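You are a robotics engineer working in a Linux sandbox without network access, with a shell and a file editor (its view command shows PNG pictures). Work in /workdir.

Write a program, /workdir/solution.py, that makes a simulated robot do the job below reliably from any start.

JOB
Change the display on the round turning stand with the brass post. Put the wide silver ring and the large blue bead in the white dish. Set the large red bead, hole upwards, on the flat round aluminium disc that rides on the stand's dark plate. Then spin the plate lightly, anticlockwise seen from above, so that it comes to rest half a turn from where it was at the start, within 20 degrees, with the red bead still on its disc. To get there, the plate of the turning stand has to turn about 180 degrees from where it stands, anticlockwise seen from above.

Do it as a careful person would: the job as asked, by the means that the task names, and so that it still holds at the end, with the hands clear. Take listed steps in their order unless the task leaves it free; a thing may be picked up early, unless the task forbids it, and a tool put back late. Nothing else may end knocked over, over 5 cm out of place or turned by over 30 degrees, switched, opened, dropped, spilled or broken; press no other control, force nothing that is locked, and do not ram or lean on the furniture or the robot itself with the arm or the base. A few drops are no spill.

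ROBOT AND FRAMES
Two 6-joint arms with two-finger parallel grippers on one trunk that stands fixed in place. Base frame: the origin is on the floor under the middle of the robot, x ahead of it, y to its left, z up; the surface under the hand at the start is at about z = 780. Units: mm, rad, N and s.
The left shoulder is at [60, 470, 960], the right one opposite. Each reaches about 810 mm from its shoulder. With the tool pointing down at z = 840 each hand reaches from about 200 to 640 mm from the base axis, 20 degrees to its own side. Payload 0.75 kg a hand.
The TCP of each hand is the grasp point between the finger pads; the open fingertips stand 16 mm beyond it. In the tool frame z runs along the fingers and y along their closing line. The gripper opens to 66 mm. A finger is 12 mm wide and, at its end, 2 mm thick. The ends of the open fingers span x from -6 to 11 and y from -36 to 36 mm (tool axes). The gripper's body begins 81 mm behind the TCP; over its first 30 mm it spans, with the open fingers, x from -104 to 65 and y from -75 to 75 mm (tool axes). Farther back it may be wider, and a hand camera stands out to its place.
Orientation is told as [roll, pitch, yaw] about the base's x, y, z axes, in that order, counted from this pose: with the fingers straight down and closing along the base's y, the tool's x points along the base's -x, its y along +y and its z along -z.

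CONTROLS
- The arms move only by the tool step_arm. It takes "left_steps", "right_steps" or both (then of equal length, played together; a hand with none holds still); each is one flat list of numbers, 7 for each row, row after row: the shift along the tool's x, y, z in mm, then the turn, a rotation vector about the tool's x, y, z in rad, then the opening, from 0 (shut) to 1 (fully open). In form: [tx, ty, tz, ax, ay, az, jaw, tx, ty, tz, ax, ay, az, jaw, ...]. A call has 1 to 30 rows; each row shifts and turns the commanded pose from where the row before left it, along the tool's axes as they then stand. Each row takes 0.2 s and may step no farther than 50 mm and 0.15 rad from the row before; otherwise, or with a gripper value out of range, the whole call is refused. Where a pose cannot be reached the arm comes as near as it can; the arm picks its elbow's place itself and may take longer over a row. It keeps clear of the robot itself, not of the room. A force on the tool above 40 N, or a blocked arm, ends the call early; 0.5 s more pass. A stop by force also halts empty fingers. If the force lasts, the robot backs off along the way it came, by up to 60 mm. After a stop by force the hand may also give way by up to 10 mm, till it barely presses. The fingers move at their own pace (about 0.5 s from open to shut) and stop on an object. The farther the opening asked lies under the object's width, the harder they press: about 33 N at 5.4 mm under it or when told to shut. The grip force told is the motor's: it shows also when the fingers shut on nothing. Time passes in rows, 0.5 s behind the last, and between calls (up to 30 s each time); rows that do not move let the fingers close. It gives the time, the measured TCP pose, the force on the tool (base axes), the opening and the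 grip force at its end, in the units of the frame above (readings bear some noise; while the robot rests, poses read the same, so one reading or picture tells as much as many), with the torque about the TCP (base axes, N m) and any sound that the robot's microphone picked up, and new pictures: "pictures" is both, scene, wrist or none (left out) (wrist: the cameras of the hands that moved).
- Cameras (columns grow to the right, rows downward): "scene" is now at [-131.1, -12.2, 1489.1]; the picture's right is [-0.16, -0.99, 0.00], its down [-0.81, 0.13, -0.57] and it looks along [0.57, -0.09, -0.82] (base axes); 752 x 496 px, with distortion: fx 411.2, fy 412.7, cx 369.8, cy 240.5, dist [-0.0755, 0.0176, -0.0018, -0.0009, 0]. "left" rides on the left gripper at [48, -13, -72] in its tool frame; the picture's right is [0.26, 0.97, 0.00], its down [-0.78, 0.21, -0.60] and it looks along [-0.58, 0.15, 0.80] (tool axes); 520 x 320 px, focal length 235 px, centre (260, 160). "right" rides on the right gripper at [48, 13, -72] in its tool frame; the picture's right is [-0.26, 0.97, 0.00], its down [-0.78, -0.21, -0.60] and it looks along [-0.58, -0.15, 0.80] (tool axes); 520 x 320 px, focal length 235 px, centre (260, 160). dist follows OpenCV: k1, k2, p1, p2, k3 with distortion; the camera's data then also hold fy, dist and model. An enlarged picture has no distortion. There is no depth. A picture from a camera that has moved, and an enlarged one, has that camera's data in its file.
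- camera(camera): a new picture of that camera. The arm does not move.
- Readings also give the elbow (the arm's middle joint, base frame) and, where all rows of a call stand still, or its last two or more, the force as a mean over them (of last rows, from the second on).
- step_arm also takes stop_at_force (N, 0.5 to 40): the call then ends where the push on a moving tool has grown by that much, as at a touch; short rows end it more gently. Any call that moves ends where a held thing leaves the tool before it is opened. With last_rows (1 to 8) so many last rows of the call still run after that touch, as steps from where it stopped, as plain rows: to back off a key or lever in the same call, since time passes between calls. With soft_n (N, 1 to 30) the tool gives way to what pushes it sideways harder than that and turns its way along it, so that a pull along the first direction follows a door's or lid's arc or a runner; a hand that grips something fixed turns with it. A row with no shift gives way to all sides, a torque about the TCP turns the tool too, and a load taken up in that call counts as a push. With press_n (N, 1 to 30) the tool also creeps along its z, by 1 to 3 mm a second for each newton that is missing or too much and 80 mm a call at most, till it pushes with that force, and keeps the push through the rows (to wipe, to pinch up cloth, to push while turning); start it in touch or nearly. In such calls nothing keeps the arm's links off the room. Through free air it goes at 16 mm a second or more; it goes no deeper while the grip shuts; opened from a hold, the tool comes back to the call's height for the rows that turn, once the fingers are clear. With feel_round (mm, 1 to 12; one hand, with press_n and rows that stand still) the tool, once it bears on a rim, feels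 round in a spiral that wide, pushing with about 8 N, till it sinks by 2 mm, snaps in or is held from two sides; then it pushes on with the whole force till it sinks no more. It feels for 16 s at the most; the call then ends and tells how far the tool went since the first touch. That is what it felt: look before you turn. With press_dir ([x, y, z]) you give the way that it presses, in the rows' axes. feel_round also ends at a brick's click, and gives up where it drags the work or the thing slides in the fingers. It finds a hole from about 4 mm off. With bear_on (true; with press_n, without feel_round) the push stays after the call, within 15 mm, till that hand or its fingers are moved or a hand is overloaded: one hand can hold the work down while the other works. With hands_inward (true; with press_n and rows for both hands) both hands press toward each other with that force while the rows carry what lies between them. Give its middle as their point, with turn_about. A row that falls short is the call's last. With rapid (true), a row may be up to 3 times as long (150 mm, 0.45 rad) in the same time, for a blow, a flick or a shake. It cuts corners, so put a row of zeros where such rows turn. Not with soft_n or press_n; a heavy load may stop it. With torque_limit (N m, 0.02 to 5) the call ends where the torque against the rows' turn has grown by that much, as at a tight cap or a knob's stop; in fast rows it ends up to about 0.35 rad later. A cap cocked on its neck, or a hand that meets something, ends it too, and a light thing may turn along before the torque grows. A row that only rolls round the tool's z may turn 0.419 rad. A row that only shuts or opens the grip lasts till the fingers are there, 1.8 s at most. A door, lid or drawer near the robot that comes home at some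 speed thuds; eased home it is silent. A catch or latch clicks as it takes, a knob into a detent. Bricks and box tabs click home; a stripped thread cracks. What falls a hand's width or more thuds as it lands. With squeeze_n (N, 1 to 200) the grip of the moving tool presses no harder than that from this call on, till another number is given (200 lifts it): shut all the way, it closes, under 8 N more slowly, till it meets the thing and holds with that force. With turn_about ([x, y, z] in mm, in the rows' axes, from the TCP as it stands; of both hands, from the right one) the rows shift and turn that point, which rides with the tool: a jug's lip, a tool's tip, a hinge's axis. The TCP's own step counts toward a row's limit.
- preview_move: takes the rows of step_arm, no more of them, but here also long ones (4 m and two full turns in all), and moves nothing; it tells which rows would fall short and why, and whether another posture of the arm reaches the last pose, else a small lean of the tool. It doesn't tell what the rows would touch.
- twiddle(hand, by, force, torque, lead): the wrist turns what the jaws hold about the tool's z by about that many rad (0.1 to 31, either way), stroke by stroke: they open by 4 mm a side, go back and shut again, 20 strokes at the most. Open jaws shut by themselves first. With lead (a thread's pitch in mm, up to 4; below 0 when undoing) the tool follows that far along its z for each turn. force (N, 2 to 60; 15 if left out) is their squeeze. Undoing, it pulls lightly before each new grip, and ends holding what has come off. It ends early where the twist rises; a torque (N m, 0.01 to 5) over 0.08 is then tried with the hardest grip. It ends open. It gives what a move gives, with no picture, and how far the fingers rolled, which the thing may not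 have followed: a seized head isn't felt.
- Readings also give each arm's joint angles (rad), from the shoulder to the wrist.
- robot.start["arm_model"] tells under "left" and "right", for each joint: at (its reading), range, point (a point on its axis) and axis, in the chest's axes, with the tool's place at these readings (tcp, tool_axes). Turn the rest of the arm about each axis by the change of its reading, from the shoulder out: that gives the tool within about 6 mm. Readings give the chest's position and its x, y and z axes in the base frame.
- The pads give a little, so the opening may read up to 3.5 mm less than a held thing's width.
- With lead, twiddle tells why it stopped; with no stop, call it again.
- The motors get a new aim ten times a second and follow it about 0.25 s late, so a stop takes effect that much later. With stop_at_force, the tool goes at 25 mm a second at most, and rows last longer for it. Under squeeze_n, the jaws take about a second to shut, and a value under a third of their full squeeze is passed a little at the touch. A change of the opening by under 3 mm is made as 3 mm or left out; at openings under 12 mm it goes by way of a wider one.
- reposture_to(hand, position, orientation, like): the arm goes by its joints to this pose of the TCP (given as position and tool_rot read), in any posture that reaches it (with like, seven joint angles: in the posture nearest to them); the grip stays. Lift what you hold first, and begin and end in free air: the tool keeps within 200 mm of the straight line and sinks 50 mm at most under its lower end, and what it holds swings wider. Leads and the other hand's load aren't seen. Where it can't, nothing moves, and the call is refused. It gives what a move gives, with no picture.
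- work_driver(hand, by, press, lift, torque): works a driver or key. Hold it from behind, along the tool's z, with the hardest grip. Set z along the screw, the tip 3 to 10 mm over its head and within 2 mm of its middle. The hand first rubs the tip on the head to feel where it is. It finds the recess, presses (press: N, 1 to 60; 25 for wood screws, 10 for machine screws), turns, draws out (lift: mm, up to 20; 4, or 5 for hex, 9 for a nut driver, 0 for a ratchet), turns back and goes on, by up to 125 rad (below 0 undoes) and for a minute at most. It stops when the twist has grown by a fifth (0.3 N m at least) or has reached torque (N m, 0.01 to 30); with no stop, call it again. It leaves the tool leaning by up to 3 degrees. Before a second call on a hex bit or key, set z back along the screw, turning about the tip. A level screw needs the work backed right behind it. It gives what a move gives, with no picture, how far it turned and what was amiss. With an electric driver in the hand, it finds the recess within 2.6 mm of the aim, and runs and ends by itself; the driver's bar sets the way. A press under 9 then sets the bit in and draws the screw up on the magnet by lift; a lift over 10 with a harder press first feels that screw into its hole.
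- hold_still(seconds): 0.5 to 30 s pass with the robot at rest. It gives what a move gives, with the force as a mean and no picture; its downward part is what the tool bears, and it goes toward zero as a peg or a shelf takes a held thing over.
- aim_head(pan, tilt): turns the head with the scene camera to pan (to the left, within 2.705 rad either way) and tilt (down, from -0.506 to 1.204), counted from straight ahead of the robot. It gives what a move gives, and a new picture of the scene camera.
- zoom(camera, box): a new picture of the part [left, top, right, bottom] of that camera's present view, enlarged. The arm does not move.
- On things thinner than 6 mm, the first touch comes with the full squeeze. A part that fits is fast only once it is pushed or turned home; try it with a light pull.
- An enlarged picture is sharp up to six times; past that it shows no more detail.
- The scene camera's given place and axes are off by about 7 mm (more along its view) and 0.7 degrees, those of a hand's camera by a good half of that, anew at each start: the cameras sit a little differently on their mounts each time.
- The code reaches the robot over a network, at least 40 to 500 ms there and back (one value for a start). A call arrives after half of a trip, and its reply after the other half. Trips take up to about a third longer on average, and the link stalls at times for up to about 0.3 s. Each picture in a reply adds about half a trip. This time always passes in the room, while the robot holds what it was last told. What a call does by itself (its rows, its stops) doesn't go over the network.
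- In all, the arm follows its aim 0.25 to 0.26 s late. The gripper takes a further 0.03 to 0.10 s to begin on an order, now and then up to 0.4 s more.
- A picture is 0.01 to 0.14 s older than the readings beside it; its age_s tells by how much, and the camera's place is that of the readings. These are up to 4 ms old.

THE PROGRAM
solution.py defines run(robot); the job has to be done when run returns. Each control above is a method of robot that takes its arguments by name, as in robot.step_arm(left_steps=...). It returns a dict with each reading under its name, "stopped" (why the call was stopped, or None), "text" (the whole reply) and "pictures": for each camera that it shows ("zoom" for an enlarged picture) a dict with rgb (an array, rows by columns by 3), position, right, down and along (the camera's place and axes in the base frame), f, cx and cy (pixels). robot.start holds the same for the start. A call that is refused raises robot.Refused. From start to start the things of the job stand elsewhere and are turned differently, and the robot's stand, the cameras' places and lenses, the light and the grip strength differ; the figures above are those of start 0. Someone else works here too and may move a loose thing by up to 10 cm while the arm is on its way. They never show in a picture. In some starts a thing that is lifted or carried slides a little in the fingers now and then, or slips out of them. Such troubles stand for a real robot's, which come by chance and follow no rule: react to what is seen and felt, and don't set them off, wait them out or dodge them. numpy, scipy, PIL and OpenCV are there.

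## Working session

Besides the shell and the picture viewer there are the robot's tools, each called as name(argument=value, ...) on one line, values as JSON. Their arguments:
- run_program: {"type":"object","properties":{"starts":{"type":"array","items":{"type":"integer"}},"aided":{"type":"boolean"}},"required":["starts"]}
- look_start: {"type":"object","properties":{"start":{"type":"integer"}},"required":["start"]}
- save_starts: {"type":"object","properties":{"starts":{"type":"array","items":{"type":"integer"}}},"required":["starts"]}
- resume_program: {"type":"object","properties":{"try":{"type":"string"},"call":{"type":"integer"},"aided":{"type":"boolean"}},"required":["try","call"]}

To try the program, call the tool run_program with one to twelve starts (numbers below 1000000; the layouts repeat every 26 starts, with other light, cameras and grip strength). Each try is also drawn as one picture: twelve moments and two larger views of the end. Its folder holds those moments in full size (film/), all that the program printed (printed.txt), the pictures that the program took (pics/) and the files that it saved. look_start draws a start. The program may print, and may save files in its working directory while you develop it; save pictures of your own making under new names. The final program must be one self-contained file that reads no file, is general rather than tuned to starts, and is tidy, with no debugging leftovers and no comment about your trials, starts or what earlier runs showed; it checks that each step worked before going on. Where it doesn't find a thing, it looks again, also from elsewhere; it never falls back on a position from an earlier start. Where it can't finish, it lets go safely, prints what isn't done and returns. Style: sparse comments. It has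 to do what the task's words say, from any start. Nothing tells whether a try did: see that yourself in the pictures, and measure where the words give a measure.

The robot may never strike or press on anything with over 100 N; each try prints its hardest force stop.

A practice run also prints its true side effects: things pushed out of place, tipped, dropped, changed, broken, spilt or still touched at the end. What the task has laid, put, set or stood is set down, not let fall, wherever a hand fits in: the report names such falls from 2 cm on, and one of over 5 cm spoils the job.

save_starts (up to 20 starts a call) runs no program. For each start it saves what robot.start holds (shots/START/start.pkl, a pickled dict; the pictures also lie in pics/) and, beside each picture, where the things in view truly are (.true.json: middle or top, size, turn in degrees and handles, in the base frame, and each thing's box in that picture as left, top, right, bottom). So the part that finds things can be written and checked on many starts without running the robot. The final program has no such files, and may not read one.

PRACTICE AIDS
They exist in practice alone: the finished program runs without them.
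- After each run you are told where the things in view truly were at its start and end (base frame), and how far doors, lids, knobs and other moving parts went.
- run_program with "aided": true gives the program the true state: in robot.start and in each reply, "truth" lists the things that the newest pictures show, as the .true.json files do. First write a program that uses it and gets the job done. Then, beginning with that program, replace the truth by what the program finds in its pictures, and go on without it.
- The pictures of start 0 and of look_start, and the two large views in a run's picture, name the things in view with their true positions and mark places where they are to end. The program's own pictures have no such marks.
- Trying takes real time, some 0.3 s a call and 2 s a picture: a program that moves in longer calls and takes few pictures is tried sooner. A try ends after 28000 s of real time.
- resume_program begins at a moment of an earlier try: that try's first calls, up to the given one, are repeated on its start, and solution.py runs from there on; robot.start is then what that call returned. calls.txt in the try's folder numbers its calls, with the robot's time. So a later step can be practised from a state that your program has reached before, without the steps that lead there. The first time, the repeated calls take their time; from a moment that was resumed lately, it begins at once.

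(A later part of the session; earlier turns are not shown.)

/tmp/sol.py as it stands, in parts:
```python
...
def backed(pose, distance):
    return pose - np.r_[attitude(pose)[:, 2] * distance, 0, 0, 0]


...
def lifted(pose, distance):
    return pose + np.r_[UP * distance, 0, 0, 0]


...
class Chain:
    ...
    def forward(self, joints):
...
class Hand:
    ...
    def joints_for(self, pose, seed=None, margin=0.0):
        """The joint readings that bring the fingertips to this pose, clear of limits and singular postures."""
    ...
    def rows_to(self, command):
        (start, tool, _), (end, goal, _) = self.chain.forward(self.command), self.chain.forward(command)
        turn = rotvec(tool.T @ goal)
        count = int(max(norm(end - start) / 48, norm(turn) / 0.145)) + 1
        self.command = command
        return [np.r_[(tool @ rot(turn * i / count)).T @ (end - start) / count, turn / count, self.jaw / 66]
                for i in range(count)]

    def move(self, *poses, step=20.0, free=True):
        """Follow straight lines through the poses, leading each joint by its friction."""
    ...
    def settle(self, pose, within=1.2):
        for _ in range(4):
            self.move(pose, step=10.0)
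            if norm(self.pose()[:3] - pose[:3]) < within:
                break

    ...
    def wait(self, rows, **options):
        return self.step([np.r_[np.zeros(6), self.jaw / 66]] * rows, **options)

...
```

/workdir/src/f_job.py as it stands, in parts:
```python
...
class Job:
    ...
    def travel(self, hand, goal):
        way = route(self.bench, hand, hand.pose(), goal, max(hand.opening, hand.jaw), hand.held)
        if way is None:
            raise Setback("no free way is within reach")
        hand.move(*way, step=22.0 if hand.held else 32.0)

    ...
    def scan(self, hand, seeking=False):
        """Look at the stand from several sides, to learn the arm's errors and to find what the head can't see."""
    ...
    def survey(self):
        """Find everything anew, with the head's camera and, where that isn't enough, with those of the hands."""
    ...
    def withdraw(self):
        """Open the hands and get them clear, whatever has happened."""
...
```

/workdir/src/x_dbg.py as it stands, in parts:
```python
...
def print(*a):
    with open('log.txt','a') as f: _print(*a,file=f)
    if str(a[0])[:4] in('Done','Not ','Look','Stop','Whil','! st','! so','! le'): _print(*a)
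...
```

```bash
cd /workdir && cat src/d_bench.py src/b_vision.py
```

```text
# ---------------------------------------------------------------- the bench and the things on it

class Bench:
    """Where the things are: the middles of the small ones, of the plate's top and of the dish's rim."""

    def __init__(self):
        self.places, self.hole = {}, UP

    def near(self, points, name, reach):
        return apart(points, self.places[name]) < reach if name in self.places else np.zeros(points.shape[:-1], bool)

    def resting(self, name, points):
        """The middle of this thing if it lay over these points."""
        if name not in HALF:
            height = np.full(points.shape[:-1], PLATE_Z if name == "stand" else DISH_RIM_Z)
        else:
            height = np.where(self.near(points, "stand", RADIUS["stand"] - 2), PLATE_Z, TABLE_Z)
            height = np.where(self.near(points, "dish", RADIUS["dish"] - 5), DISH_FLOOR_Z, height)
            height = height + HALF[name] + 2 * HALF["disc"] * (self.near(points, "disc", 17) & (name != "disc"))
        return np.concatenate([points[..., :2], height[..., None]], -1)

    def outline(self, view, name, place):
        if name == "stand":
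            return stand_outline(view, place)
        if name == "dish":
            return [circle(place, RADIUS[name], PALE, 96)]
        if name == "ring":
            return [circle(place + 0.8 * UP, RADIUS[name] - HALF[name], GREY, 48, width=2 * HALF[name])]
        if name == "disc":
            return [circle(place + HALF[name] * UP, RADIUS[name], GREY, 48)]
        return bead_outline(view, place, PATTERNS[name][0])

    def covered(self, view, points):
        """Which of these points the stand's post or a bead hides."""
        hidden = np.zeros(len(points), bool)
        for name, place in self.places.items():
            if name == "stand":
                hidden |= behind_post(view.position, points, place)
            elif name in ("blue", "red"):
                rays, toward = points - view.position, place - view.position
                hidden |= ((norm(np.cross(unit(rays), toward)) < RADIUS[name] + 1) & (norm(rays) > norm(toward))
                           & (norm(points - place) > RADIUS[name] + 4))
        return hidden

    def guesses(self, view, name, middle, half):
        """The few places on the level of `middle` where the picture looks most like this thing."""
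        (colour, *radii), step = PATTERNS[name], 1.0 if name in HALF else 2.5
        points, colours, seen = view.plan(middle, np.add(half, max(radii)), step)
        seen &= ~self.covered(view, points.reshape(-1, 3)).reshape(seen.shape)
        level, score, count = np.where(seen, colours @ colour, np.nan), 0, 4
        for way in heading(np.radians(np.arange(0, 360, 15))):
            inner, *outer = (np.roll(level, np.rint(-r * way[:2] / step).astype(int), (0, 1)) for r in radii)
            likeness = np.tanh((inner - outer) / 40).mean(axis=0)
            score, count = score + np.nan_to_num(likeness), count + np.isfinite(likeness)
        places = self.resting(name, points)
        valid = np.all(np.abs(points - middle)[..., :2] <= half, -1) & (np.abs(places[..., 2] - middle[2]) < 4)
        for other in ("disc", "red", "blue") if name == "ring" else ():
            valid &= ~self.near(points, other, 16)
        score = score / count * valid
        for _ in range(3):
            best = np.unravel_index(np.argmax(score), score.shape)
            if score[best] > 0.37:
                yield places[best]
            score[apart(points, points[best]) < RADIUS[name]] = 0

    def confirm(self, eye, name, guess):
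        """Note the thing's exact place if a close-up shows its outline near the guess."""
        view = eye.close(guess, RADIUS[name] + 5)

        def model(x):
            seen_by = View(view.picture, view.position + x[2] * (guess - view.position), view.axes)
            return seen_by, self.outline(seen_by, name, guess + at(x, 0))

        x, _, counts = fit(model, [4, 4, 0.012], 10, eye.hidden)
        place, (agree, visible) = guess + at(x, 0), counts.sum(axis=0)
        if agree < max(0.5 * visible, 20) or (name in TINTS and not has_tint(view, name, place)):
            return False
        if name == "red":
            hole = hole_direction(view, place)
            if hole is None and visible < 46:
                return False
            # A hole that does not show lies across the view.
            self.hole = unit(np.cross(UP, view.position - guess)) if hole is None else hole
        self.places[name] = self.resting(name, place)
        return True

    def find(self, eye, name):
        """Seek a thing on the plate, in the dish and on the table."""
        for base, ground in (("stand", PLATE_Z), ("dish", DISH_FLOOR_Z)):
            if name in HALF and base in self.places and eye.wide.holds(eye.wide.project(self.places[base])):
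                middle, half = at(self.places[base], ground + HALF[name]), RADIUS[base]
                if any(self.confirm(eye, name, g) for g in self.guesses(eye.close(middle, half), name, middle, half)):
                    return True
        near, far = 160.0, self.places["stand"][0] + CLUTTER_BEHIND if "stand" in self.places else 650.0
        middle = np.array([(near + far) / 2, 0.0, 0.0])
        middle = at(middle, TABLE_Z + HALF[name]) if name in HALF else self.resting(name, middle)
        return any(self.confirm(eye, name, g) for g in self.guesses(eye.wide, name, middle, ((far - near) / 2, 420)))

    def find_missing(self, eye):
        for name in self.missing():
            self.find(eye, name)

    def missing(self):
        return [name for name in PATTERNS if name not in self.places]

    def lying(self, name):
        return name == "red" and abs(self.hole[2]) < np.cos(0.5)

    def in_place(self, name):
        base, reach = ("disc", 10) if name == "red" else ("dish", 42)
        return name in self.places and self.near(self.places[name], base, reach) and not self.lying(name)

    def obstacles(self, *without):
        """Points to keep away from, and by how much."""
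        stand = self.places["stand"]
        parts = [(line(stand, at(stand, KNOB_LOW), None, 11)[0], POST_R + 4)]
        parts += [(circle(at(stand, z), KNOB_R, None, 12)[0], 4) for z in (KNOB_LOW, KNOB_TOP - 12, KNOB_TOP)]
        parts += [(circle(stand - 12 * UP, r, None, 64)[0], 0) for r in (RADIUS["stand"] + 2, 55)]
        parts += [(line(np.array([x, -400, z]), np.array([x, 400, z]), None, 50)[0], 4)
                  for x, z in zip(stand[0] + CLUTTER_BEHIND + np.array([0, 22, 22]), (815, 845, CLUTTER_Z))]
        for name, place in self.places.items():
            if name == "dish":
                parts += [(circle(place - depth * UP, r, None, 48)[0], 2) for depth, r in ((0, 54), (9, 45))]
            elif name in ("ring", "disc") and name not in without:
                parts.append((circle(place, RADIUS[name] - HALF[name], None, 28)[0], HALF[name] + 0.5))
            elif name in HALF and name not in without:
                parts.append((place[None], RADIUS[name] + 1))
        return np.concatenate([p for p, _ in parts]), np.concatenate([np.full(len(p), r) for p, r in parts])

    def gap(self, point, *without):
        """How far this point lies from the edge of the nearest thing."""
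        return min([apart(point, p) - RADIUS[n] for n, p in self.places.items() if n not in without] + [100.0])
# ---------------------------------------------------------------- pictures

class View:
    """A picture with its camera; the columns of `axes` are right, down and along."""

    def __init__(self, picture, position=None, axes=None):
        self.picture = picture
        self.rgb = picture["rgb"]
        self.position = np.array(picture["position"], float) if position is None else position
        self.axes = np.column_stack([picture[k] for k in ("right", "down", "along")]) if axes is None else axes
        self.focal = np.array([picture["f"], picture.get("fy", picture["f"])])
        self.centre = np.array([picture["cx"], picture["cy"]])
        self.size = np.array(self.rgb.shape[1::-1])

    def moved(self, change, pivot):
        turn = rot(change[3:6])
        return View(self.picture, pivot + change[:3] + turn @ (self.position - pivot), turn @ self.axes)

    def project(self, points):
        local = (np.asarray(points, float) - self.position) @ self.axes
        xy = local[..., :2] / np.maximum(local[..., 2:], 1e-3)
        if self.picture.get("dist") is not None:
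            k1, k2, p1, p2, k3 = self.picture["dist"]
            x, y = xy[..., 0], xy[..., 1]
            r2 = np.minimum(x * x + y * y, 2.5)
            gain = 1 + r2 * (k1 + r2 * (k2 + r2 * k3))
            xy = np.stack([x * gain + 2 * p1 * x * y + p2 * (r2 + 2 * x * x),
                           y * gain + 2 * p2 * x * y + p1 * (r2 + 2 * y * y)], -1)
        return self.centre + self.focal * xy

    def holds(self, pixels, margin=2.0):
        return np.all((pixels > margin) & (pixels < self.size - margin), axis=-1)

    def scale(self, point):
        return self.focal[0] / max((point - self.position) @ self.axes[:, 2], 1.0)

    def colours(self, pixels):
        if "smooth" not in self.picture:
            self.picture["smooth"] = cv2.GaussianBlur(self.rgb.astype(np.float32), (0, 0), 0.8)
        grid = np.clip(np.atleast_2d(pixels) - 0.5, -9, 9999).astype(np.float32)
        flat = grid.reshape(-1, grid.shape[-2], 2)
        seen = cv2.remap(self.picture["smooth"], flat, None, cv2.INTER_LINEAR, borderMode=cv2.BORDER_REPLICATE)
        return seen.reshape(pixels.shape[:-1] + (3,))

    def plan(self, middle, half, step):
        """The picture laid on the level plane through `middle`: points, colours, visibility."""
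        half = np.broadcast_to(half, 2)
        xs, ys = (np.arange(-h, h + step / 2, step) for h in half)
        points = middle + np.stack(np.broadcast_arrays(xs[:, None], ys[None], 0.0), -1)
        pixels = self.project(points)
        return points, self.colours(pixels), self.holds(pixels)


class Eye:
    """A camera at rest, with its whole view and the close-ups taken so far."""

    def __init__(self, robot, camera, wide, hidden):
        self.robot, self.camera, self.wide, self.hidden, self.close_ups = robot, camera, wide, hidden, []

    def close(self, point, radius):
        for view in self.close_ups:
            if view.holds(view.project(point), radius * view.scale(point)):
                return view
        half = self.wide.size / 2 / np.clip(2.4 / self.wide.scale(point), 1.1, 6)
        middle = np.clip(self.wide.project(point), half, self.wide.size - half)
        reply = self.robot.zoom(camera=self.camera, box=[float(v) for v in np.r_[middle - half, middle + half]])
        self.close_ups.append(View(reply["pictures"]["zoom"], self.wide.position, self.wide.axes))
        return self.close_ups[-1]


# An outline is (points, tangents, colour weights, width). With no width it is an edge that has more of the
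# colour on its left; else it is the middle of a band that has more of it than both sides.

def circle(middle, radius, colour, count=60, normal=UP, width=0.0):
    first = unit(np.cross(normal, [0.13, 0.99, 0.07]))
    second = np.cross(normal, first)
    angle = np.linspace(0, 2 * np.pi, count, endpoint=False)[:, None]
    return (middle + radius * (first * np.cos(angle) + second * np.sin(angle)),
            second * np.cos(angle) - first * np.sin(angle), colour, width)


def line(start, end, colour, count):
    share = np.linspace(0, 1, count + 2)[1:-1, None]
    return start + share * (end - start), np.tile(unit(end - start), (count, 1)), colour, 0.0


def bead_outline(view, middle, colour):
    toward = view.position - middle
    sine = RADIUS["red"] / norm(toward)
    points, *rest = circle(toward * sine ** 2, RADIUS["red"] * np.sqrt(1 - sine ** 2), colour, 48, unit(toward))
    points[:, 2] = np.clip(points[:, 2], -HALF["red"] - 0.3, HALF["red"] + 0.3)
    return [(middle + points, *rest)]


def shaft_outline(view, middle, radius, low, high, count):
    toward = at(view.position - middle, 0)
    swing = np.arccos(min(radius / norm(toward), 0.99))
    one, other = (middle + radius * heading(bearing(toward) + s) for s in (swing, -swing))
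    return [line(at(one, low), at(one, high), WARM, count), line(at(other, high), at(other, low), WARM, count)]


def stand_outline(view, middle):
    return ([circle(at(middle, PLATE_Z), FELT_R, -WARM, 112)]
            + shaft_outline(view, middle, POST_R, PLATE_Z + 3, KNOB_LOW, 16)
            + shaft_outline(view, middle, KNOB_R, KNOB_LOW + 1, KNOB_TOP - 1, 6))


def behind_post(eye, points, middle, margin=1.5):
    """Which of these points the post or its knob hides from the point `eye`."""
    hidden, ray = np.zeros(len(points), bool), points - eye
    for radius, low, high in ((POST_R, PLATE_Z, KNOB_LOW), (KNOB_R, KNOB_LOW, KNOB_TOP)):
        share = (ray[:, :2] @ (middle - eye)[:2]) / np.maximum(norm(ray[:, :2]) ** 2, 1e-6)
        drop = np.minimum(ray[:, 2], -1e-6)
        share = np.clip(share, (high + margin - eye[2]) / drop, (low - margin - eye[2]) / drop)
        near = apart(eye + share[:, None] * ray, middle) < radius + margin
        own = (apart(points, middle) < radius + 0.5) & (points[:, 2] >= low)
        hidden |= near & (share > 0) & (share < 1) & ~own
    return hidden


def trace(view, outlines):
    """The outlines' points, their pixels and their outward directions in the picture."""
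    points, tangents = (np.concatenate([o[i] for o in outlines]) for i in (0, 1))
    pixels = view.project(points)
    along = unit(view.project(points + 0.05 * tangents) - pixels)
    return points, pixels, np.stack([-along[:, 1], along[:, 0]], -1)


def contrast(view, outlines, pixels, outward, blur=1.0):
    """How strongly the picture shows the outlines at these pixels."""
    weights = np.concatenate([np.tile(o[2], (len(o[0]), 1)) for o in outlines])
    taps = np.concatenate([np.tile(np.array([-0.17, 0.17, -0.55, 0.55]) * o[3] * view.scale(o[0].mean(axis=0)) if o[3]
                                   else [-blur, -blur, blur, blur], (len(o[0]), 1)) for o in outlines])
    seen = [np.sum(view.colours(pixels + tap[:, None] * outward) * weights, -1) for tap in taps.T]
    return (seen[0] + seen[1] - seen[2] - seen[3]) / 2


def find_edges(view, outlines, pixels, outward, reach):
    """Offset and contrast of the best edge across each outline point."""
    offsets = np.arange(-np.ceil(reach), np.ceil(reach) + 0.01, 0.5)
    fall = contrast(view, outlines, pixels + offsets[:, None, None] * outward, outward).T
    rows = np.arange(len(pixels))
    best = np.argmax((fall * np.exp(-0.5 * (offsets / reach) ** 2))[:, 1:-1], axis=1) + 1
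    before, peak, after = (fall[rows, best + i] for i in (-1, 0, 1))
    shift = np.clip(0.5 * (before - after) / np.minimum(before - 2 * peak + after, -1e-6), -1.5, 1.5)
    return offsets[best] + 0.5 * shift, peak


def fit(model, spread, reach, hidden=None, start=None):
    """Fit model(x) -> (view, outlines) to the picture's edges; x has a normal prior about zero.

    Returns x, its covariance and, for each outline, how many points agree and how many are in view.
    """
    spread = np.asarray(spread, float)
    x = np.zeros(len(spread)) if start is None else np.array(start, float)
    for reach_now in (reach, 0.7 * reach, 0.5 * reach, 3.0, 2.0, 2.0):
        reach_now = max(reach_now, 2.0)
        view, outlines = model(x)
        points, pixels, outward = trace(view, outlines)
        used = view.holds(pixels, 3) & (view.colours(pixels).min(axis=-1) < 252)
        if hidden is not None:
            used &= ~hidden(view, points)
        offset, strength = find_edges(view, outlines, pixels, outward, reach_now)
        trust = used * np.clip((strength - 3) / 12, 0, 1)
        slopes = np.stack([np.sum((trace(*model(x + 0.01 * s))[1] - pixels) * outward, 1) / 0.01
                           for s in np.diag(spread)], 1)
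        step = np.zeros(len(x))
        for _ in range(6):
            weight = trust / (1 + ((offset - slopes @ step) / (0.3 * reach_now)) ** 2) ** 1.5
            information = slopes.T @ (slopes * weight[:, None]) + np.eye(len(x))
            step = np.linalg.solve(information, slopes.T @ (weight * offset) - x / spread)
        x = x + step * spread
    agrees = (trust > 0.3) & (np.abs(offset - slopes @ step) < 1.9)
    cuts = np.cumsum([len(o[0]) for o in outlines])[:-1]
    counts = np.array([[a.sum(), u.sum()] for a, u in zip(np.split(agrees, cuts), np.split(used, cuts))])
    return x, np.linalg.inv(information) * np.outer(spread, spread), counts


def best_shift(view, outlines, reach, step, hidden=None, blur=2.5):
    """The shift in pixels that best lays the outlines on the picture's edges."""
    points, pixels, outward = trace(view, outlines)
    span = np.arange(-reach, reach + 0.1, step)
    shifts = np.stack(np.meshgrid(span, span), -1).reshape(-1, 2)
    trial = pixels + shifts[:, None]
    fall = contrast(view, outlines, trial, outward, blur)
    used = view.holds(trial, 3)
    if hidden is not None:
        used &= ~hidden(view, points)
    score = np.sum(np.tanh(fall / 35) * used, axis=1) * np.exp(-0.1 * (norm(shifts) / reach) ** 2)
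    return shifts[np.argmax(score)]


def hole_direction(view, middle):
    """The direction of the dark spot on a red bead, or None if none shows."""
    toward = unit(view.position - middle)
    grid = np.stack(np.meshgrid(*[np.arange(-0.96, 0.97, 0.04)] * 2), -1).reshape(-1, 2)
    grid = grid[norm(grid) < 0.95]
    across = unit(np.cross(UP + 1e-3, toward))
    ways = grid @ [across, np.cross(toward, across)] + np.sqrt(1 - norm(grid) ** 2)[:, None] * toward
    spots = middle + HALF["red"] * ways
    around = np.array([circle(spot, 2.8, None, 8, way)[0] for spot, way in zip(spots, ways)])
    shade = view.colours(view.project(spots))[:, 0] / (view.colours(view.project(around))[..., 0].min(axis=1) + 1)
    return ways[np.argmin(shade)] if shade.min() < 0.75 else None


def has_tint(view, name, middle):
    colours = view.colours(view.project(circle(middle, PATTERNS[name][1], None, 24)[0])) + 1
    ratios = colours[:, :1] / colours[:, 1:]
    return np.all((ratios > TINTS[name][0]) & (ratios < TINTS[name][1]), axis=1).mean() > 0.2


def felt_grain(view, middle):
    """The fine pattern of the plate's bare felt, by angle and radius."""
    points, colours, seen = view.plan(middle, 70, 0.5)
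    level, inside = np.log(colours + 5), seen & (apart(points, middle) < FELT_R)
    bare = inside & (np.abs(level - np.median(level[inside], axis=0)).max(axis=-1) < 0.3)
    fine, coarse = (cv2.GaussianBlur(level.mean(axis=-1), (0, 0), blur) for blur in (1.6, 3.5))
    grain = np.sign(fine - coarse) * cv2.erode(bare.astype(np.uint8), np.ones((13, 13)))
    flags = cv2.INTER_LINEAR | cv2.WARP_FILL_OUTLIERS
    grain = cv2.warpPolar(grain.astype(np.float32), (140, 720), (140, 140), 140, flags) * np.sqrt(np.arange(140))
    return grain / max(np.linalg.norm(grain), 1e-9)


def turn_between(before, after):
    """The anticlockwise turn that best lays one grain on the other, and how alike they then are."""
    likeness = np.fft.irfft(np.sum(np.fft.rfft(before, axis=0) * np.fft.rfft(after, axis=0).conj(), axis=1))
    return 2 * np.pi * np.argmax(likeness) / len(likeness), likeness.max()


# ---------------------------------------------------------------- the hand's shape, about its fingertips

def hand_distance(points, opening, lens):
    """Rough distance from points (tool axes, from the middle of the fingertips) to the hand."""
    x, y, back = points[..., 0], np.abs(points[..., 1]) - opening / 2, -points[..., 2]

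    def outside(*excess):
        excess = np.stack(excess, -1)
        return norm(np.maximum(excess, 0)) + np.minimum(excess.max(-1), 0)

    rise = np.clip(back, 0, 70)
    finger = outside(0.93 * (np.abs(x) - 5.5 - 0.39 * rise),
                     np.maximum(0.11 * rise - y, 0.9 * (y - 2 - np.minimum(0.48 * rise, 29))), -back)
    rail = outside(np.abs(x + 2) - 38, np.abs(points[..., 1]) - 75, 97 - back)
    block = outside(np.abs(x + 70) - 36, np.abs(points[..., 1]) - 26, 97 - back)
    camera = norm(points - (lens + [5, 0, -7])) - 14
    return np.minimum(np.minimum(finger, rail), np.minimum(block, camera)), finger


def finger_outline(opening):
    outlines = []
    for side in (-1, 1):
        corners = np.array([[9.4, 14.3, -25], [5.06, 1.62, 0], [5.08, 0, 0], [-5.08, 0, 0], [-18.7, 3.95, -35]])
        corners = (corners + [0, opening / 2 - 0.12, 0]) * [1, side, 1]
        for i, count in ((0, 20), (2, 14), (3, 20)):
            ends = corners[i:i + 2][::side]
            outlines.append(line(ends[0], ends[1], -GREY, count))
    return outlines
```

```bash
cd /workdir && cat src/x_dbg.py src/x_drop.py build.py show.sh ed.py; ls runs | tail -12; d=$(ls -d runs/022_start5); ls $d; sed -n 1,110p $d/calls.txt | cut -c1-200
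```

```text
import pickle
NAMES={'wide silver ring':'ring','large blue ceramic bead':'blue','large red ceramic bead':'red','aluminium pendant blank':'disc','trinket dish':'dish','plate of the turning stand':'stand'}
np.set_printoptions(precision=1,suppress=True,linewidth=220)
_print=print
def print(*a):
    with open('log.txt','a') as f: _print(*a,file=f)
    if str(a[0])[:4] in('Done','Not ','Look','Stop','Whil','! st','! so','! le'): _print(*a)
COUNT=itertools.count(); LAST={}; TRUTH={}
class Spy:
    def __init__(s,r): s.r=r; s.start=r.start; s.Refused=r.Refused; s.calls=0
    def __getattr__(s,k):
        def f(**a):
            o=getattr(s.r,k)(**a); s.calls+=1; s.clock=o.get('clock',0)
            TRUTH.update({NAMES[t['name']]:t for t in o.get('truth',[]) if t['name'] in NAMES})
            if o.get('stopped'): print('! stopped call',s.calls,o['stopped'],'|',o['text'][:300].replace('\n',' '))
            elif k=='step_arm' and ('thud' in o['text'] or 'sound' in o['text'].lower()): print('! sound',s.calls,[l for l in o['text'].split('\n') if 'thud' in l or 'sound' in l.lower()])
            return o
        return f
def wrapped(owner,name,after):
    old=getattr(owner,name) if not isinstance(owner,dict) else owner[name]
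    def f(*a,**k):
        r=old(*a,**k); after(r,*a,**k); return r
    owner.__setitem__(name,f) if isinstance(owner,dict) else setattr(owner,name,f)
wrapped(globals(),'fit',lambda r,model,spread,reach,hidden=None,start=None: LAST.update(r=r,model=model,hidden=hidden))
_look=Job.look
def look(self,hand,target,leeway=8.0):
    tip=hand.frame()[0]; p=self.places[target]; r=_look(self,hand,target,leeway); k=next(COUNT)
    x,_,counts=LAST['r']; own=5 if target=='stand' else 1
    print(' look',k,hand.name[0],target,'OK' if r else 'FAILED',counts[:own].sum(0),'rest',counts[own:].sum(0),'tip',hand.frame()[0]-tip,'tgt',x[12:14],'call',self.robot.calls)
    return r
Job.look=look
def surveyed(r,job):
    out=[]
    for n,p in job.places.items():
        if n in TRUTH:
            t=np.array(TRUTH[n]['centre']); d=(p-t)[:2]
            if n=='stand': d0=d
            else: d=d-d0
            out.append(f"{n} {t.astype(int)} e{d}"+(f" tilt {TRUTH[n]['tilt']}" if TRUTH[n].get('tilt') else ''))
        else: out.append(f"{n} {p}")
    print('SEEN',*out,'hole %.0f'%np.degrees(np.arccos(min(1,abs(job.bench.hole[2])))),'turned %.1f'%np.degrees(job.turned),TRUTH.get('stand',{}).get('now'),'missing',job.bench.missing(),'call',job.robot.calls,'t',int(job.robot.clock))
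wrapped(Job,'survey',surveyed)
wrapped(globals(),'turn_between',lambda r,a,b: print(' grain %.2f'%r[1]))
wrapped(Bench,'find_missing',lambda r,b,eye: print('* missing after',eye.camera,b.missing()) if b.missing() else None)
wrapped(globals(),'plan',lambda o,*a: o and print('* plan',o.name,o.hand.name,'%.1f'%o.merit,o.take[:3],'p',o.take[3],int(np.degrees(o.take[5])),o.base,o.leave[:3],'p',o.leave[3],int(np.degrees(o.leave[5]))))
wrapped(Hand,'lower',lambda h,hand,pose: print(' lower %.1f'%h,(hand.pose()-pose)[:2]))
wrapped(Hand,'set_jaw',lambda r,hand,w,**k: print(' closed',hand.opening) if w==0 else None)
wrapped(Hand,'find_lens',lambda r,hand: print(' lens' if r else '! lens FAILED',hand.name,hand.lens))
_run=run
def run(robot):
    _run(Spy(robot))

_travel=Job.travel; DROPPED=set()
def travel(self,hand,goal):
    name=hand.held
    if name and name not in DROPPED:
        DROPPED.add(name)
        g=np.random.default_rng(int(abs(self.robot.start['left_position'][0])*100)+len(DROPPED))
        way=route(self.bench,hand,hand.pose(),goal,max(hand.opening,hand.jaw),name)
        poses=[p for a,b in zip([hand.pose()]+way,way) for p in between(a,b,8.0)]
        k=int(g.uniform(0.1,0.8)*len(poses)); hand.move(*poses[2:k:3],poses[k],step=22.0)
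        print('! drop',name,hand.pose()[:3]); hand.set_jaw(hand.opening+8); hand.set_jaw(0.0)
        raise Setback('dropped on purpose')
    _travel(self,hand,goal)
Job.travel=travel
import sys
parts=['a_head','b_vision','c_hand']+sys.argv[1:]
open('solution.py','w').write(''.join(open(f'src/{p}.py').read() for p in parts).rstrip()+'\n')
#!/bin/bash
# usage: show.sh NNN [pattern] [width]
for d in runs/$1_start*; do echo "== $d"; grep -E "${2:-^(\*|!|SEEN|TRUE|Looking|While|Stopped|UNF|Trace|Not|Done|  File|[A-Za-z.]*Error)|FAILED}" $(find $d -name log.txt) | sed 's/  */ /g; s/\[ /[/g' | cut -c1-${3:-260}; done
def sub(p,*pairs):
    p='src/'+p+'.py'; s=open(p).read()
    for a,b in pairs:
        assert s.count(a)==1,(p,a,s.count(a))
        s=s.replace(a,b)
    open(p,'w').write(s)
def cut(p,start,end,new):
    p='src/'+p+'.py'; s=open(p).read(); i=s.index(start); j=s.index(end,i) if end else len(s)
    open(p,'w').write(s[:i]+new+s[j:])
021_start132
021_start133
021_start134
021_start135
021_start136
021_start137
021_start145
021_start151
022_start10
022_start12
022_start3
022_start5
calls.txt
film
film.png
log.txt
pics
printed.txt
solution.py
1 3.2 s step_arm
2 5.1 s step_arm
3 6.5 s aim_head
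4 6.8 s zoom
5 7.1 s zoom
6 13.9 s step_arm
7 14.1 s zoom
8 18.2 s step_arm
9 19.1 s step_arm
10 22.5 s step_arm
11 23.3 s step_arm
12 27.5 s step_arm
13 28.3 s step_arm
14 30.6 s step_arm
15 31.5 s step_arm
16 33.5 s step_arm
17 34.3 s step_arm
18 36.0 s step_arm
19 37.9 s step_arm
20 39.5 s step_arm
21 43.1 s step_arm
22 44.2 s step_arm
23 45.8 s step_arm
24 47.7 s step_arm
25 49.0 s step_arm
26 51.1 s step_arm
27 55.7 s step_arm
28 56.9 s aim_head
29 57.2 s zoom
30 57.4 s zoom
31 58.3 s zoom
32 68.8 s step_arm
33 69.7 s step_arm
34 73.0 s step_arm
35 73.9 s step_arm
36 77.2 s step_arm
37 78.1 s step_arm
38 79.8 s step_arm
39 80.7 s step_arm
40 81.8 s step_arm
41 83.1 s step_arm
42 84.2 s step_arm
43 85.0 s step_arm
44 85.9 s step_arm
45 88.2 s step_arm
46 92.3 s step_arm
47 93.4 s aim_head
48 93.7 s zoom
49 94.0 s zoom
50 94.8 s zoom
51 105.1 s step_arm
52 105.9 s step_arm
53 109.4 s step_arm
54 110.3 s step_arm
55 113.1 s step_arm
56 114.0 s step_arm
57 117.2 s step_arm
58 118.1 s step_arm
59 120.6 s step_arm
60 123.7 s step_arm
61 124.8 s aim_head
62 125.1 s zoom
63 125.4 s zoom
64 126.3 s zoom
65 136.8 s step_arm
66 137.7 s step_arm
67 141.3 s step_arm
68 142.2 s step_arm
69 146.5 s step_arm
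70 147.4 s step_arm
71 149.9 s step_arm
72 150.8 s step_arm
73 152.7 s step_arm
74 155.3 s step_arm
75 158.4 s step_arm
76 161.5 s step_arm
77 167.2 s step_arm
78 168.1 s step_arm
79 169.9 s step_arm
80 170.8 s step_arm
81 172.0 s aim_head
82 172.2 s zoom
83 172.5 s zoom
84 173.4 s zoom
85 180.8 s step_arm
86 182.1 s step_arm
87 182.9 s step_arm
88 184.0 s step_arm
89 185.4 s step_arm
90 186.3 s step_arm
91 187.3 s step_arm
92 188.2 s step_arm
93 189.2 s step_arm
94 190.1 s step_arm
95 191.1 s step_arm
96 192.9 s step_arm
97 194.1 s aim_head
98 194.4 s zoom
99 194.6 s zoom
100 195.5 s zoom
101 203.1 s step_arm
102 203.9 s step_arm
103 205.0 s step_arm
104 206.5 s step_arm
105 207.4 s step_arm
106 208.4 s step_arm
107 209.3 s step_arm
108 210.3 s step_arm
109 211.2 s step_arm
110 212.2 s step_arm
```

```bash
cd /workdir && cut -c1-230 runs/022_start5/log.txt | sed 's/  */ /g' | head -90
```

```text
 grain 1.00
SEEN stand [ 360 -100 813] e[-17.6 -10.1] dish [324 72 792] e[-0.2 -2.5] disc [310 -96 813] e[ 0.5 -0.2] red [ 269 -172 787] e[ 1.7 -0.3] blue [ 382 -153 819] e[-0.6 0.3] ring [393 -56 815] e[-1.9 -1. ] hole 5 turned 0.0 -0.0
* plan blue right 8.0 [ 363.8 -162. 814.8] p 0.15 270 dish [293.6 47. 790.8] p 0.15 230
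 lens right [ 49.3 13.6 -91.4]
 look 0 r stand OK [140 142] rest [259 259] tip [-20.9 -11.9 5.7] tgt [-0. 0.1] call 9
 look 1 r stand OK [125 126] rest [199 199] tip [-2.4 1. -3.7] tgt [-0. 0.] call 11
 look 2 r blue OK [48 48] rest [127 131] tip [ 2.6 -0.3 1. ] tgt [ 0.2 -1.4] call 13
 look 3 r blue OK [36 48] rest [140 149] tip [ 0.1 -0.3 -0. ] tgt [0.2 0. ] call 15
 look 4 r blue OK [39 48] rest [141 152] tip [ 0. 0.2 -0.2] tgt [ 0.3 -0.2] call 17
 closed 17.1
! drop blue [ 239.2 -174.6 830.7]
 closed 0.7
Looking again, because dropped on purpose
 grain 0.63
SEEN stand [ 360 -100 813] e[-17.3 -10. ] dish [324 72 792] e[-0.5 -2.6] disc [310 -95 813] e[ 0.4 -0.2] red [ 269 -172 787] e[ 1.5 -0.3] blue [ 211 -132 787] e[ 2.3 -0.8] ring [394 -57 815] e[-2.2 -0.6] hole 5 turned -1.0 -1.
* plan blue right 7.9 [ 196.3 -142. 782.8] p 0.15 247 dish [306.1 41.7 790.8] p 0.15 274
 look 5 r stand OK [141 141] rest [268 268] tip [-20.2 -11.8 5.4] tgt [0. 0.1] call 33
 look 6 r stand OK [127 129] rest [153 153] tip [-2.6 0.4 -3.9] tgt [0. 0.] call 35
 look 7 r blue OK [48 48] rest [171 175] tip [ 1.6 -1. -0.5] tgt [-3.8 -1. ] call 37
 look 8 r blue OK [48 48] rest [162 187] tip [ 0.2 -0.1 -0.4] tgt [0.3 0.5] call 39
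 lower 31.2 [ -8.5 -23.8]
Looking again, because a finger came down on something
 grain 0.65
SEEN stand [ 360 -100 813] e[-17.3 -10. ] dish [324 72 792] e[-0.5 -2.6] disc [310 -95 813] e[ 0.4 -0.2] red [ 269 -172 787] e[ 1.5 -0.3] blue [ 211 -132 787] e[ 2.4 -0.8] ring [394 -57 815] e[-2.2 -0.6] hole 5 turned -1.0 -1.
* plan blue right 7.8 [ 196.7 -142.3 782.8] p 0.15 217 dish [306.1 41.7 790.8] p 0.15 274
 look 9 r stand OK [138 138] rest [266 266] tip [-22.1 -10.6 6.9] tgt [0.1 0.1] call 52
 look 10 r stand OK [114 116] rest [138 138] tip [-2. 0. -4.2] tgt [0. 0.] call 54
 look 11 r blue OK [28 28] rest [213 225] tip [ 0.4 -1.6 -0.4] tgt [-4.3 -1.2] call 56
 look 12 r blue FAILED [8 8] rest [186 282] tip [0.6 0.4 0.5] tgt [-0.2 -0.4] call 58
Looking again, because the blue bead is not where it was
 grain 0.65
SEEN stand [ 360 -100 813] e[-17.3 -10. ] dish [324 72 792] e[-0.5 -2.6] disc [310 -95 813] e[ 0.4 -0.2] red [ 269 -172 787] e[ 1.6 -0.3] blue [ 211 -132 787] e[ 2.4 -0.8] ring [394 -57 815] e[-2.2 -0.5] hole 5 turned -1.0 -1.
* plan blue right 7.8 [ 196. -142. 782.8] p 0.15 277 dish [306.1 41.7 790.8] p 0.15 274
 look 13 r stand OK [140 140] rest [267 267] tip [-20.8 -11.2 7.1] tgt [0.1 0.1] call 66
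 look 14 r stand OK [113 117] rest [130 130] tip [-3. 0.7 -3.7] tgt [0. 0.] call 68
 look 15 r blue OK [48 48] rest [101 127] tip [ 1.1 -0.2 -0.9] tgt [-3.8 -1. ] call 70
 look 16 r blue OK [42 42] rest [ 70 145] tip [ 0.2 0.1 -1.1] tgt [0.1 0.3] call 72
 lower 73.6 [ -67.1 -136.9]
Looking again, because a finger came down on something
 grain 0.65
SEEN stand [ 360 -100 813] e[-17.3 -10. ] dish [324 72 792] e[-0.5 -2.6] disc [310 -95 813] e[ 0.4 -0.2] red [ 269 -172 787] e[ 1.5 -0.2] blue [ 211 -132 787] e[ 2.3 -0.8] ring [394 -57 815] e[-2.2 -0.6] hole 5 turned -1.0 -1.
* plan blue right 7.8 [ 196.8 -142.7 782.8] p 0.15 187 dish [306.1 41.7 790.8] p 0.15 274
 look 17 r stand FAILED [0 0] rest [0 0] tip [-0.4 -0.5 -0.1] tgt [0. 0.] call 87
 look 18 r stand FAILED [0 0] rest [0 0] tip [0.5 0.5 0.6] tgt [0. 0.] call 90
 look 19 r stand FAILED [0 0] rest [0 0] tip [0.1 0.1 0. ] tgt [0. 0.] call 92
 look 20 r stand FAILED [0 0] rest [0 0] tip [0. 0.2 0. ] tgt [0. 0.] call 94
Looking again, because the hand's camera does not find the stand
 grain 0.64
SEEN stand [ 360 -100 813] e[-17.3 -10. ] dish [324 72 792] e[-0.5 -2.6] disc [310 -95 813] e[ 0.4 -0.2] red [ 269 -172 787] e[ 1.5 -0.3] blue [ 211 -132 787] e[ 2.3 -0.8] ring [394 -57 815] e[-2.2 -0.6] hole 5 turned -1.0 -1.
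* plan blue right 7.8 [ 195.5 -142.1 782.8] p 0.15 307 dish [306.1 41.7 790.8] p 0.15 274
 look 21 r stand FAILED [0 0] rest [0 0] tip [0.1 0.1 0.2] tgt [0. 0.] call 102
 look 22 r stand FAILED [0 0] rest [0 0] tip [0.3 0.4 0.1] tgt [0. 0.] call 105
 look 23 r stand FAILED [0 0] rest [0 0] tip [0.1 0.2 0.1] tgt [0. 0.] call 107
 look 24 r stand FAILED [0 0] rest [0 0] tip [ 0. 0.1 -0. ] tgt [0. 0.] call 109
Looking again, because the hand's camera does not find the stand
 grain 0.65
SEEN stand [ 360 -100 813] e[-17.3 -10. ] dish [324 72 792] e[-0.5 -2.6] disc [310 -95 813] e[ 0.4 -0.2] red [ 269 -172 787] e[ 1.5 -0.3] blue [ 211 -132 787] e[ 2.4 -0.8] ring [394 -57 815] e[-2.2 -0.6] hole 5 turned -1.0 -1.
* plan blue right 7.6 [ 196.8 -143.1 782.8] p 0.15 157 dish [306.1 41.7 790.8] p 0.15 274
 look 25 r stand FAILED [0 0] rest [0 0] tip [0. 0.1 0.1] tgt [0. 0.] call 117
 look 26 r stand FAILED [ 9 22] rest [0 0] tip [-0. 0.5 0.4] tgt [ 0. -0.] call 120
 look 27 r stand FAILED [ 8 20] rest [0 0] tip [-0.1 0.2 0.3] tgt [-0. -0.] call 122
 look 28 r stand FAILED [ 9 20] rest [0 0] tip [0.1 0.3 0.1] tgt [-0. -0.] call 124
Looking again, because the hand's camera does not find the stand
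 grain 0.65
SEEN stand [ 360 -100 813] e[-17.3 -10. ] dish [324 72 792] e[-0.5 -2.6] disc [310 -95 813] e[ 0.4 -0.2] red [ 269 -172 787] e[ 1.5 -0.3] blue [ 211 -132 787] e[ 2.3 -0.8] ring [394 -57 815] e[-2.2 -0.6] hole 5 turned -1.0 -1.
* plan blue right 7.6 [ 195.3 -142.5 782.8] p 0.15 337 dish [306.1 41.7 790.8] p 0.15 274
 look 29 r stand FAILED [ 0 18] rest [ 2 39] tip [ 0. -0.3 0.1] tgt [0. 0.] call 132
 look 30 r stand FAILED [19 50] rest [ 84 155] tip [-0. -0.2 -0.1] tgt [0. 0.] call 135
 look 31 r stand FAILED [18 52] rest [ 84 167] tip [ 0. -0.1 -0. ] tgt [0. 0.] call 137
 look 32 r stand FAILED [18 53] rest [ 83 164] tip [-0. -0. 0.3] tgt [0. 0.] call 139
Looking again, because the hand's camera does not find the stand
 grain 0.65
SEEN stand [ 360 -100 813] e[-17.3 -10. ] dish [324 72 792] e[-0.5 -2.6] disc [310 -95 813] e[ 0.4 -0.2] red [ 269 -172 787] e[ 1.5 -0.3] blue [ 211 -132 787] e[ 2.4 -0.8] ring [394 -57 815] e[-2.2 -0.6] hole 5 turned -1.0 -1.
* plan blue right 7.4 [ 196.5 -143.4 782.8] p 0.15 127 dish [306.1 41.7 790.8] p 0.15 274
 look 33 r stand FAILED [17 53] rest [ 84 164] tip [0. 0. 0.] tgt [0. 0.] call 146
 look 34 r stand FAILED [ 6 51] rest [ 96 160] tip [0. 0. 0.] tgt [ 0. -0.] call 148
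 look 35 r stand FAILED [18 48] rest [ 84 151] tip [-0. 0. 0.1] tgt [0. 0.] call 150
 look 36 r stand FAILED [17 50] rest [ 83 158] tip [ 0. -0.1 0. ] tgt [0. 0.] call 152
Looking again, because the hand's camera does not find the stand
 grain 0.65
SEEN stand [ 360 -100 813] e[-17.3 -10. ] dish [324 72 792] e[-0.5 -2.6] disc [310 -95 813] e[ 0.4 -0.2] red [ 269 -172 787] e[ 1.5 -0.3] blue [ 211 -132 787] e[ 2.4 -0.7] ring [394 -57 815] e[-2.2 -0.5] hole 5 turned -1.0 -1.
* plan blue right 7.4 [ 195.3 -142.8 782.8] p 0.15 367 dish [306.1 41.7 790.8] p 0.15 274
 look 37 r stand FAILED [18 51] rest [ 84 157] tip [0. 0. 0.] tgt [0. 0.] call 159
 look 38 r stand FAILED [19 50] rest [ 83 153] tip [-0. 0. 0.1] tgt [0. 0.] call 161
 look 39 r stand FAILED [17 50] rest [ 84 154] tip [0. 0. 0.] tgt [0. 0.] call 163
 look 40 r stand FAILED [18 50] rest [ 83 157] tip [0. 0. 0.] tgt [0. 0.] call 165
Looking again, because the hand's camera does not find the stand
 grain 0.65
SEEN stand [ 360 -100 813] e[-17.3 -10. ] dish [324 72 792] e[-0.5 -2.6] disc [310 -95 813] e[ 0.4 -0.2] red [ 269 -172 787] e[ 1.5 -0.3] blue [ 211 -132 787] e[ 2.4 -0.8] ring [394 -57 815] e[-2.2 -0.5] hole 5 turned -1.0 -1.
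* plan blue left 7.2 [ 196.4 -144.5 784.2] p 0.45 102 dish [307.1 39.4 792.2] p 0.45 119
```

View /workdir/runs/022_start5/film.png

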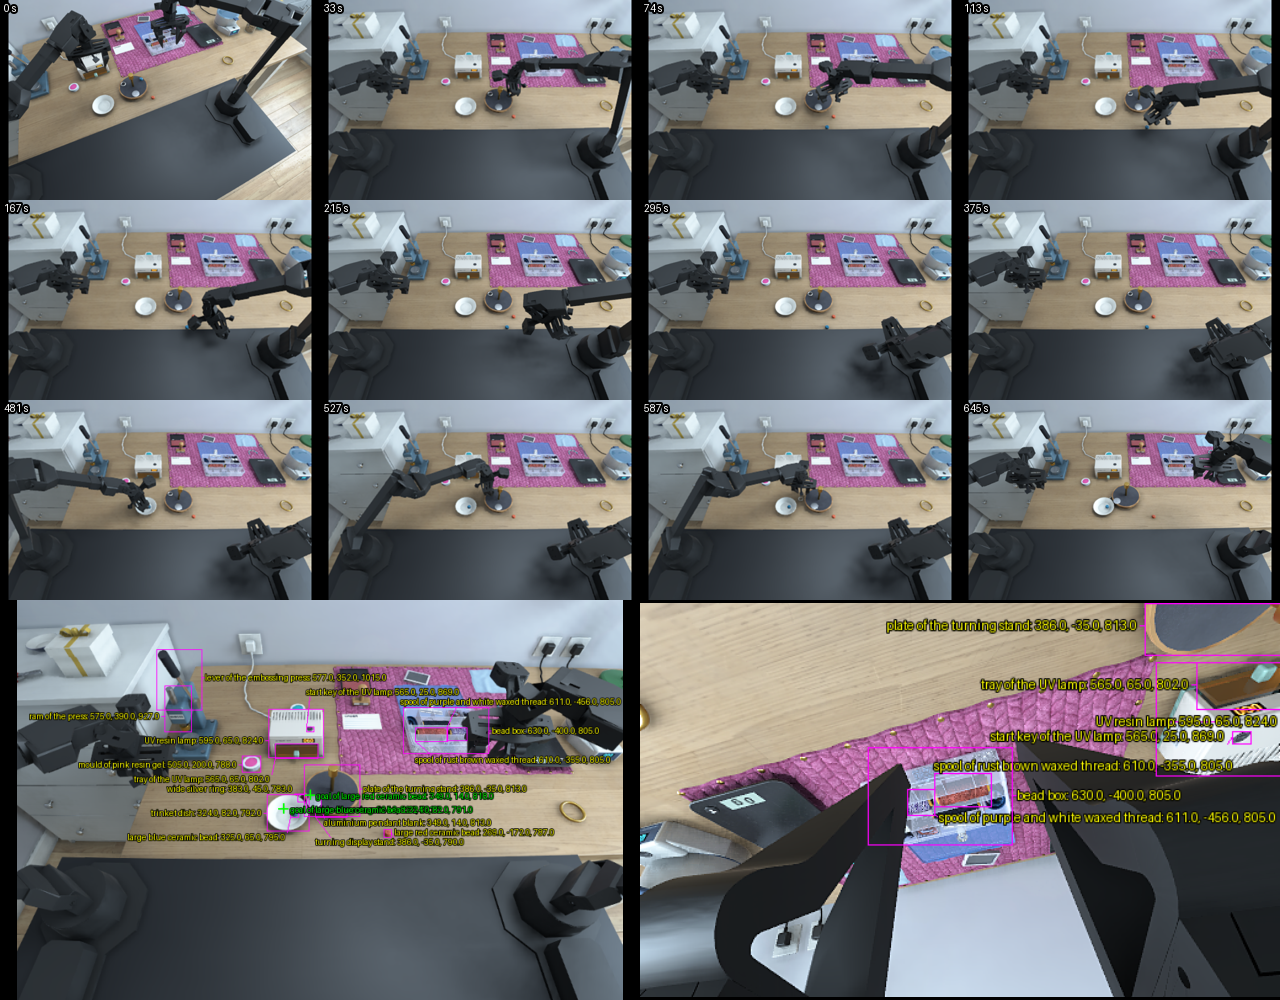

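```bash
cd /workdir && cut -c1-200 runs/022_start12/log.txt | sed 's/  */ /g' | grep -vE "look .* OK|grain" | head -70; ls runs/022_start5/pics | head -50 | tr '\n' ' '
```

```text
SEEN stand [360 -50 813] e[ 7.5 -5.7] dish [441 106 792] e[2. 2.3] disc [324 -64 813] e[-1.2 -0.2] red [ 232 -130 787] e[-3.1 -1.7] blue [394 -96 819] e[ 1.2 -1.7] ring [355 -3 815] e[-0.8 0.1] ho
* plan ring left 8.0 [362. -9.6 812.8] p 0.15 107 dish [441.8 111.4 788.8] p 0.15 136
 lens left [ 44.1 -14.5 -90.3]
 lower 0.5 [ 0.3 -2.4]
 closed 27.0
! drop ring [413.8 71.9 825.6]
 closed 0.0
Looking again, because dropped on purpose
* missing after scene ['ring']
* missing after left ['ring']
SEEN stand [360 -50 813] e[ 7.6 -5.6] dish [441 106 792] e[1.9 2.3] disc [324 -63 813] e[-1.7 0. ] red [ 232 -130 787] e[-3.1 -1.6] blue [393 -97 819] e[ 0.6 -1.7] ring [414 91 796] e[8.1 5. ] tilt
* plan blue right 1.0 [ 401.4 -103. 815.5] p 0.3 257 stand [337.3 59.7 783.5] p 0.3 257
 lens right [ 43.2 16.2 -87. ]
 closed 17.1
! drop blue [274.7 -68.4 827.2]
 closed 0.0
Looking again, because dropped on purpose
* missing after scene ['ring']
* missing after left ['ring']
* missing after left ['ring']
* missing after left ['ring']
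* missing after left ['ring']
* missing after right ['ring']
* missing after right ['ring']
SEEN stand [360 -50 813] e[ 7.6 -5.7] dish [441 106 792] e[1.9 2.3] disc [323 -62 813] e[-0.9 -0.2] red [ 232 -130 787] e[-3.1 -1.6] blue [258 -78 787] e[-2. -0.9] ring [414 91 796] e[4.7 9.3] tilt
* plan blue left 7.7 [264.6 -85.4 783.5] p 0.3 140 dish [464.6 88.6 791.5] p 0.3 136
 lower 1.0 [ 1.3 -0.6]
 closed 17.1
 lower 0.2 [ 1. -1.9]
* missing after scene ['ring']
* missing after left ['ring']
* missing after left ['ring']
* missing after left ['ring']
* missing after left ['ring']
* missing after right ['ring']
* missing after right ['ring']
SEEN stand [360 -50 813] e[ 7.6 -5.7] dish [441 106 792] e[1.9 2.3] disc [323 -62 813] e[-0.9 -0.2] red [ 232 -130 787] e[-3.2 -1.6] blue [454 91 795] e[3. 2.] ring [414 91 796] e[5.2 9.2] tilt 25 
* plan red right 8.1 [ 236.7 -136.5 782.8] p 0.15 242 disc [330.4 -67.6 817.8] p 0.15 206
 lower 1.1 [1.1 0.9]
 closed 16.7
! drop red [ 268.8 -114.1 830. ]
 closed 0.0
Looking again, because dropped on purpose
* missing after scene ['ring']
* missing after left ['ring']
* missing after left ['ring']
* missing after left ['ring']
* missing after left ['ring']
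* missing after right ['ring']
* missing after right ['ring']
SEEN stand [360 -50 813] e[ 7.6 -5.7] dish [441 106 792] e[1.9 2.3] disc [323 -62 813] e[-0.9 -0.2] red [ 269 -106 787] e[-2.2 -0.9] blue [454 91 795] e[3.3 2. ] ring [414 91 796] e[5.2 9.4] tilt 2
* plan red right 7.6 [ 275.1 -111.4 783.5] p 0.3 239 disc [331.1 -68. 818.5] p 0.3 176
 lower 2.7 [ 1.6 -0. ]
 closed 17.1
 lower -1.0 [-0.1 2. ]
* missing after scene ['ring']
* missing after left ['ring']
* missing after left ['ring']
* missing after left ['ring']
* missing after left ['ring']
* missing after right ['ring']
* missing after right ['ring']
SEEN stand [360 -50 813] e[ 7.6 -5.6] dish [441 106 792] e[1.9 2.3] disc [323 -67 813] e[-1.1 -0.1] red [324 -66 822] e[-0.8 -0.8] blue [454 91 795] e[3.1 2. ] ring [414 91 796] e[5.4 9.6] tilt 25 h
 closed 23.6
* missing after scene ['ring']
* missing after left ['ring']
* missing after left ['ring']
* missing after left ['ring']
* missing after left ['ring']
* missing after right ['ring']
000_left.json 000_left.png 000_right.json 000_right.png 000_scene.json 000_scene.png 004_scene.json 004_scene.png 005_zoom.json 005_zoom.png 006_zoom.json 006_zoom.png 009_zoom.json 009_zoom.png 011_right.json 011_right.png 014_right.json 014_right.png 017_right.json 017_right.png 019_right.json 019_right.png 022_right.json 022_right.png 036_scene.json 036_scene.png 037_zoom.json 037_zoom.png 038_zoom.json 038_zoom.png 039_zoom.json 039_zoom.png 042_right.json 042_right.png 044_right.json 044_right.png 047_right.json 047_right.png 050_right.json 050_right.png 060_scene.json 060_scene.png 061_zoom.json 061_zoom.png 062_zoom.json 062_zoom.png 063_zoom.json 063_zoom.png 066_right.json 066_right.png 
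```

```bash
cd /workdir && cat > src/x_keep.py <<'EOF'

def run(robot):
    np.set_printoptions(precision=1,suppress=True,linewidth=200)
    job=Job(robot); job.withdraw(); job.survey(); hand=job.hands[1]; job.scan(hand)
    print(job.places, hand.errors)
    old=hand.step
    def step(rows,**o):
        r=old(rows,**o)
        print('STEP',len(rows),'cmd',hand.chain.forward(hand.command)[0],'got',r['right_position'],[l for l in r['text'].split('\n') if not l.startswith(('left','right','chest','head','clock'))])
        return r
    hand.step=step
    hand.jaw=31.
    pose=np.array([196.3,-142,782.8,0.15,0,np.radians(247)])
    job.travel(hand,backed(pose,55))
    def preview(p):
        keep=hand.command; j=hand.joints_for(p,hand.joints)
        rows=hand.rows_to(j-hand.sag); hand.command=keep
        r=robot.preview_move(right_steps=[float(v) for row in rows for v in row]); return r
    r=preview(lifted(pose,-4)); print(r)
    for x in (170,180,190,200,210,220):
        for z in (779,790,805):
            p=pose.copy(); p[0]=x; p[2]=z; print(x,z,hand.chain.forward(hand.joints_for(p,hand.joints))[0],preview(p)['text'][:300])
    hand.move(backed(pose,26),step=10.0)
    hand.settle(lifted(pose,7))
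    print(hand.pose()-pose)
    hand.move(lifted(pose,-4),step=6.0,free=False)
    print(hand.pose()-pose)
    hand.wait(2)
    hand.move(backed(pose,55))
    print(hand.pose()-backed(pose,55))
EOF
python build.py d_bench e_plan f_job x_keep
```

```text
(no output)
```

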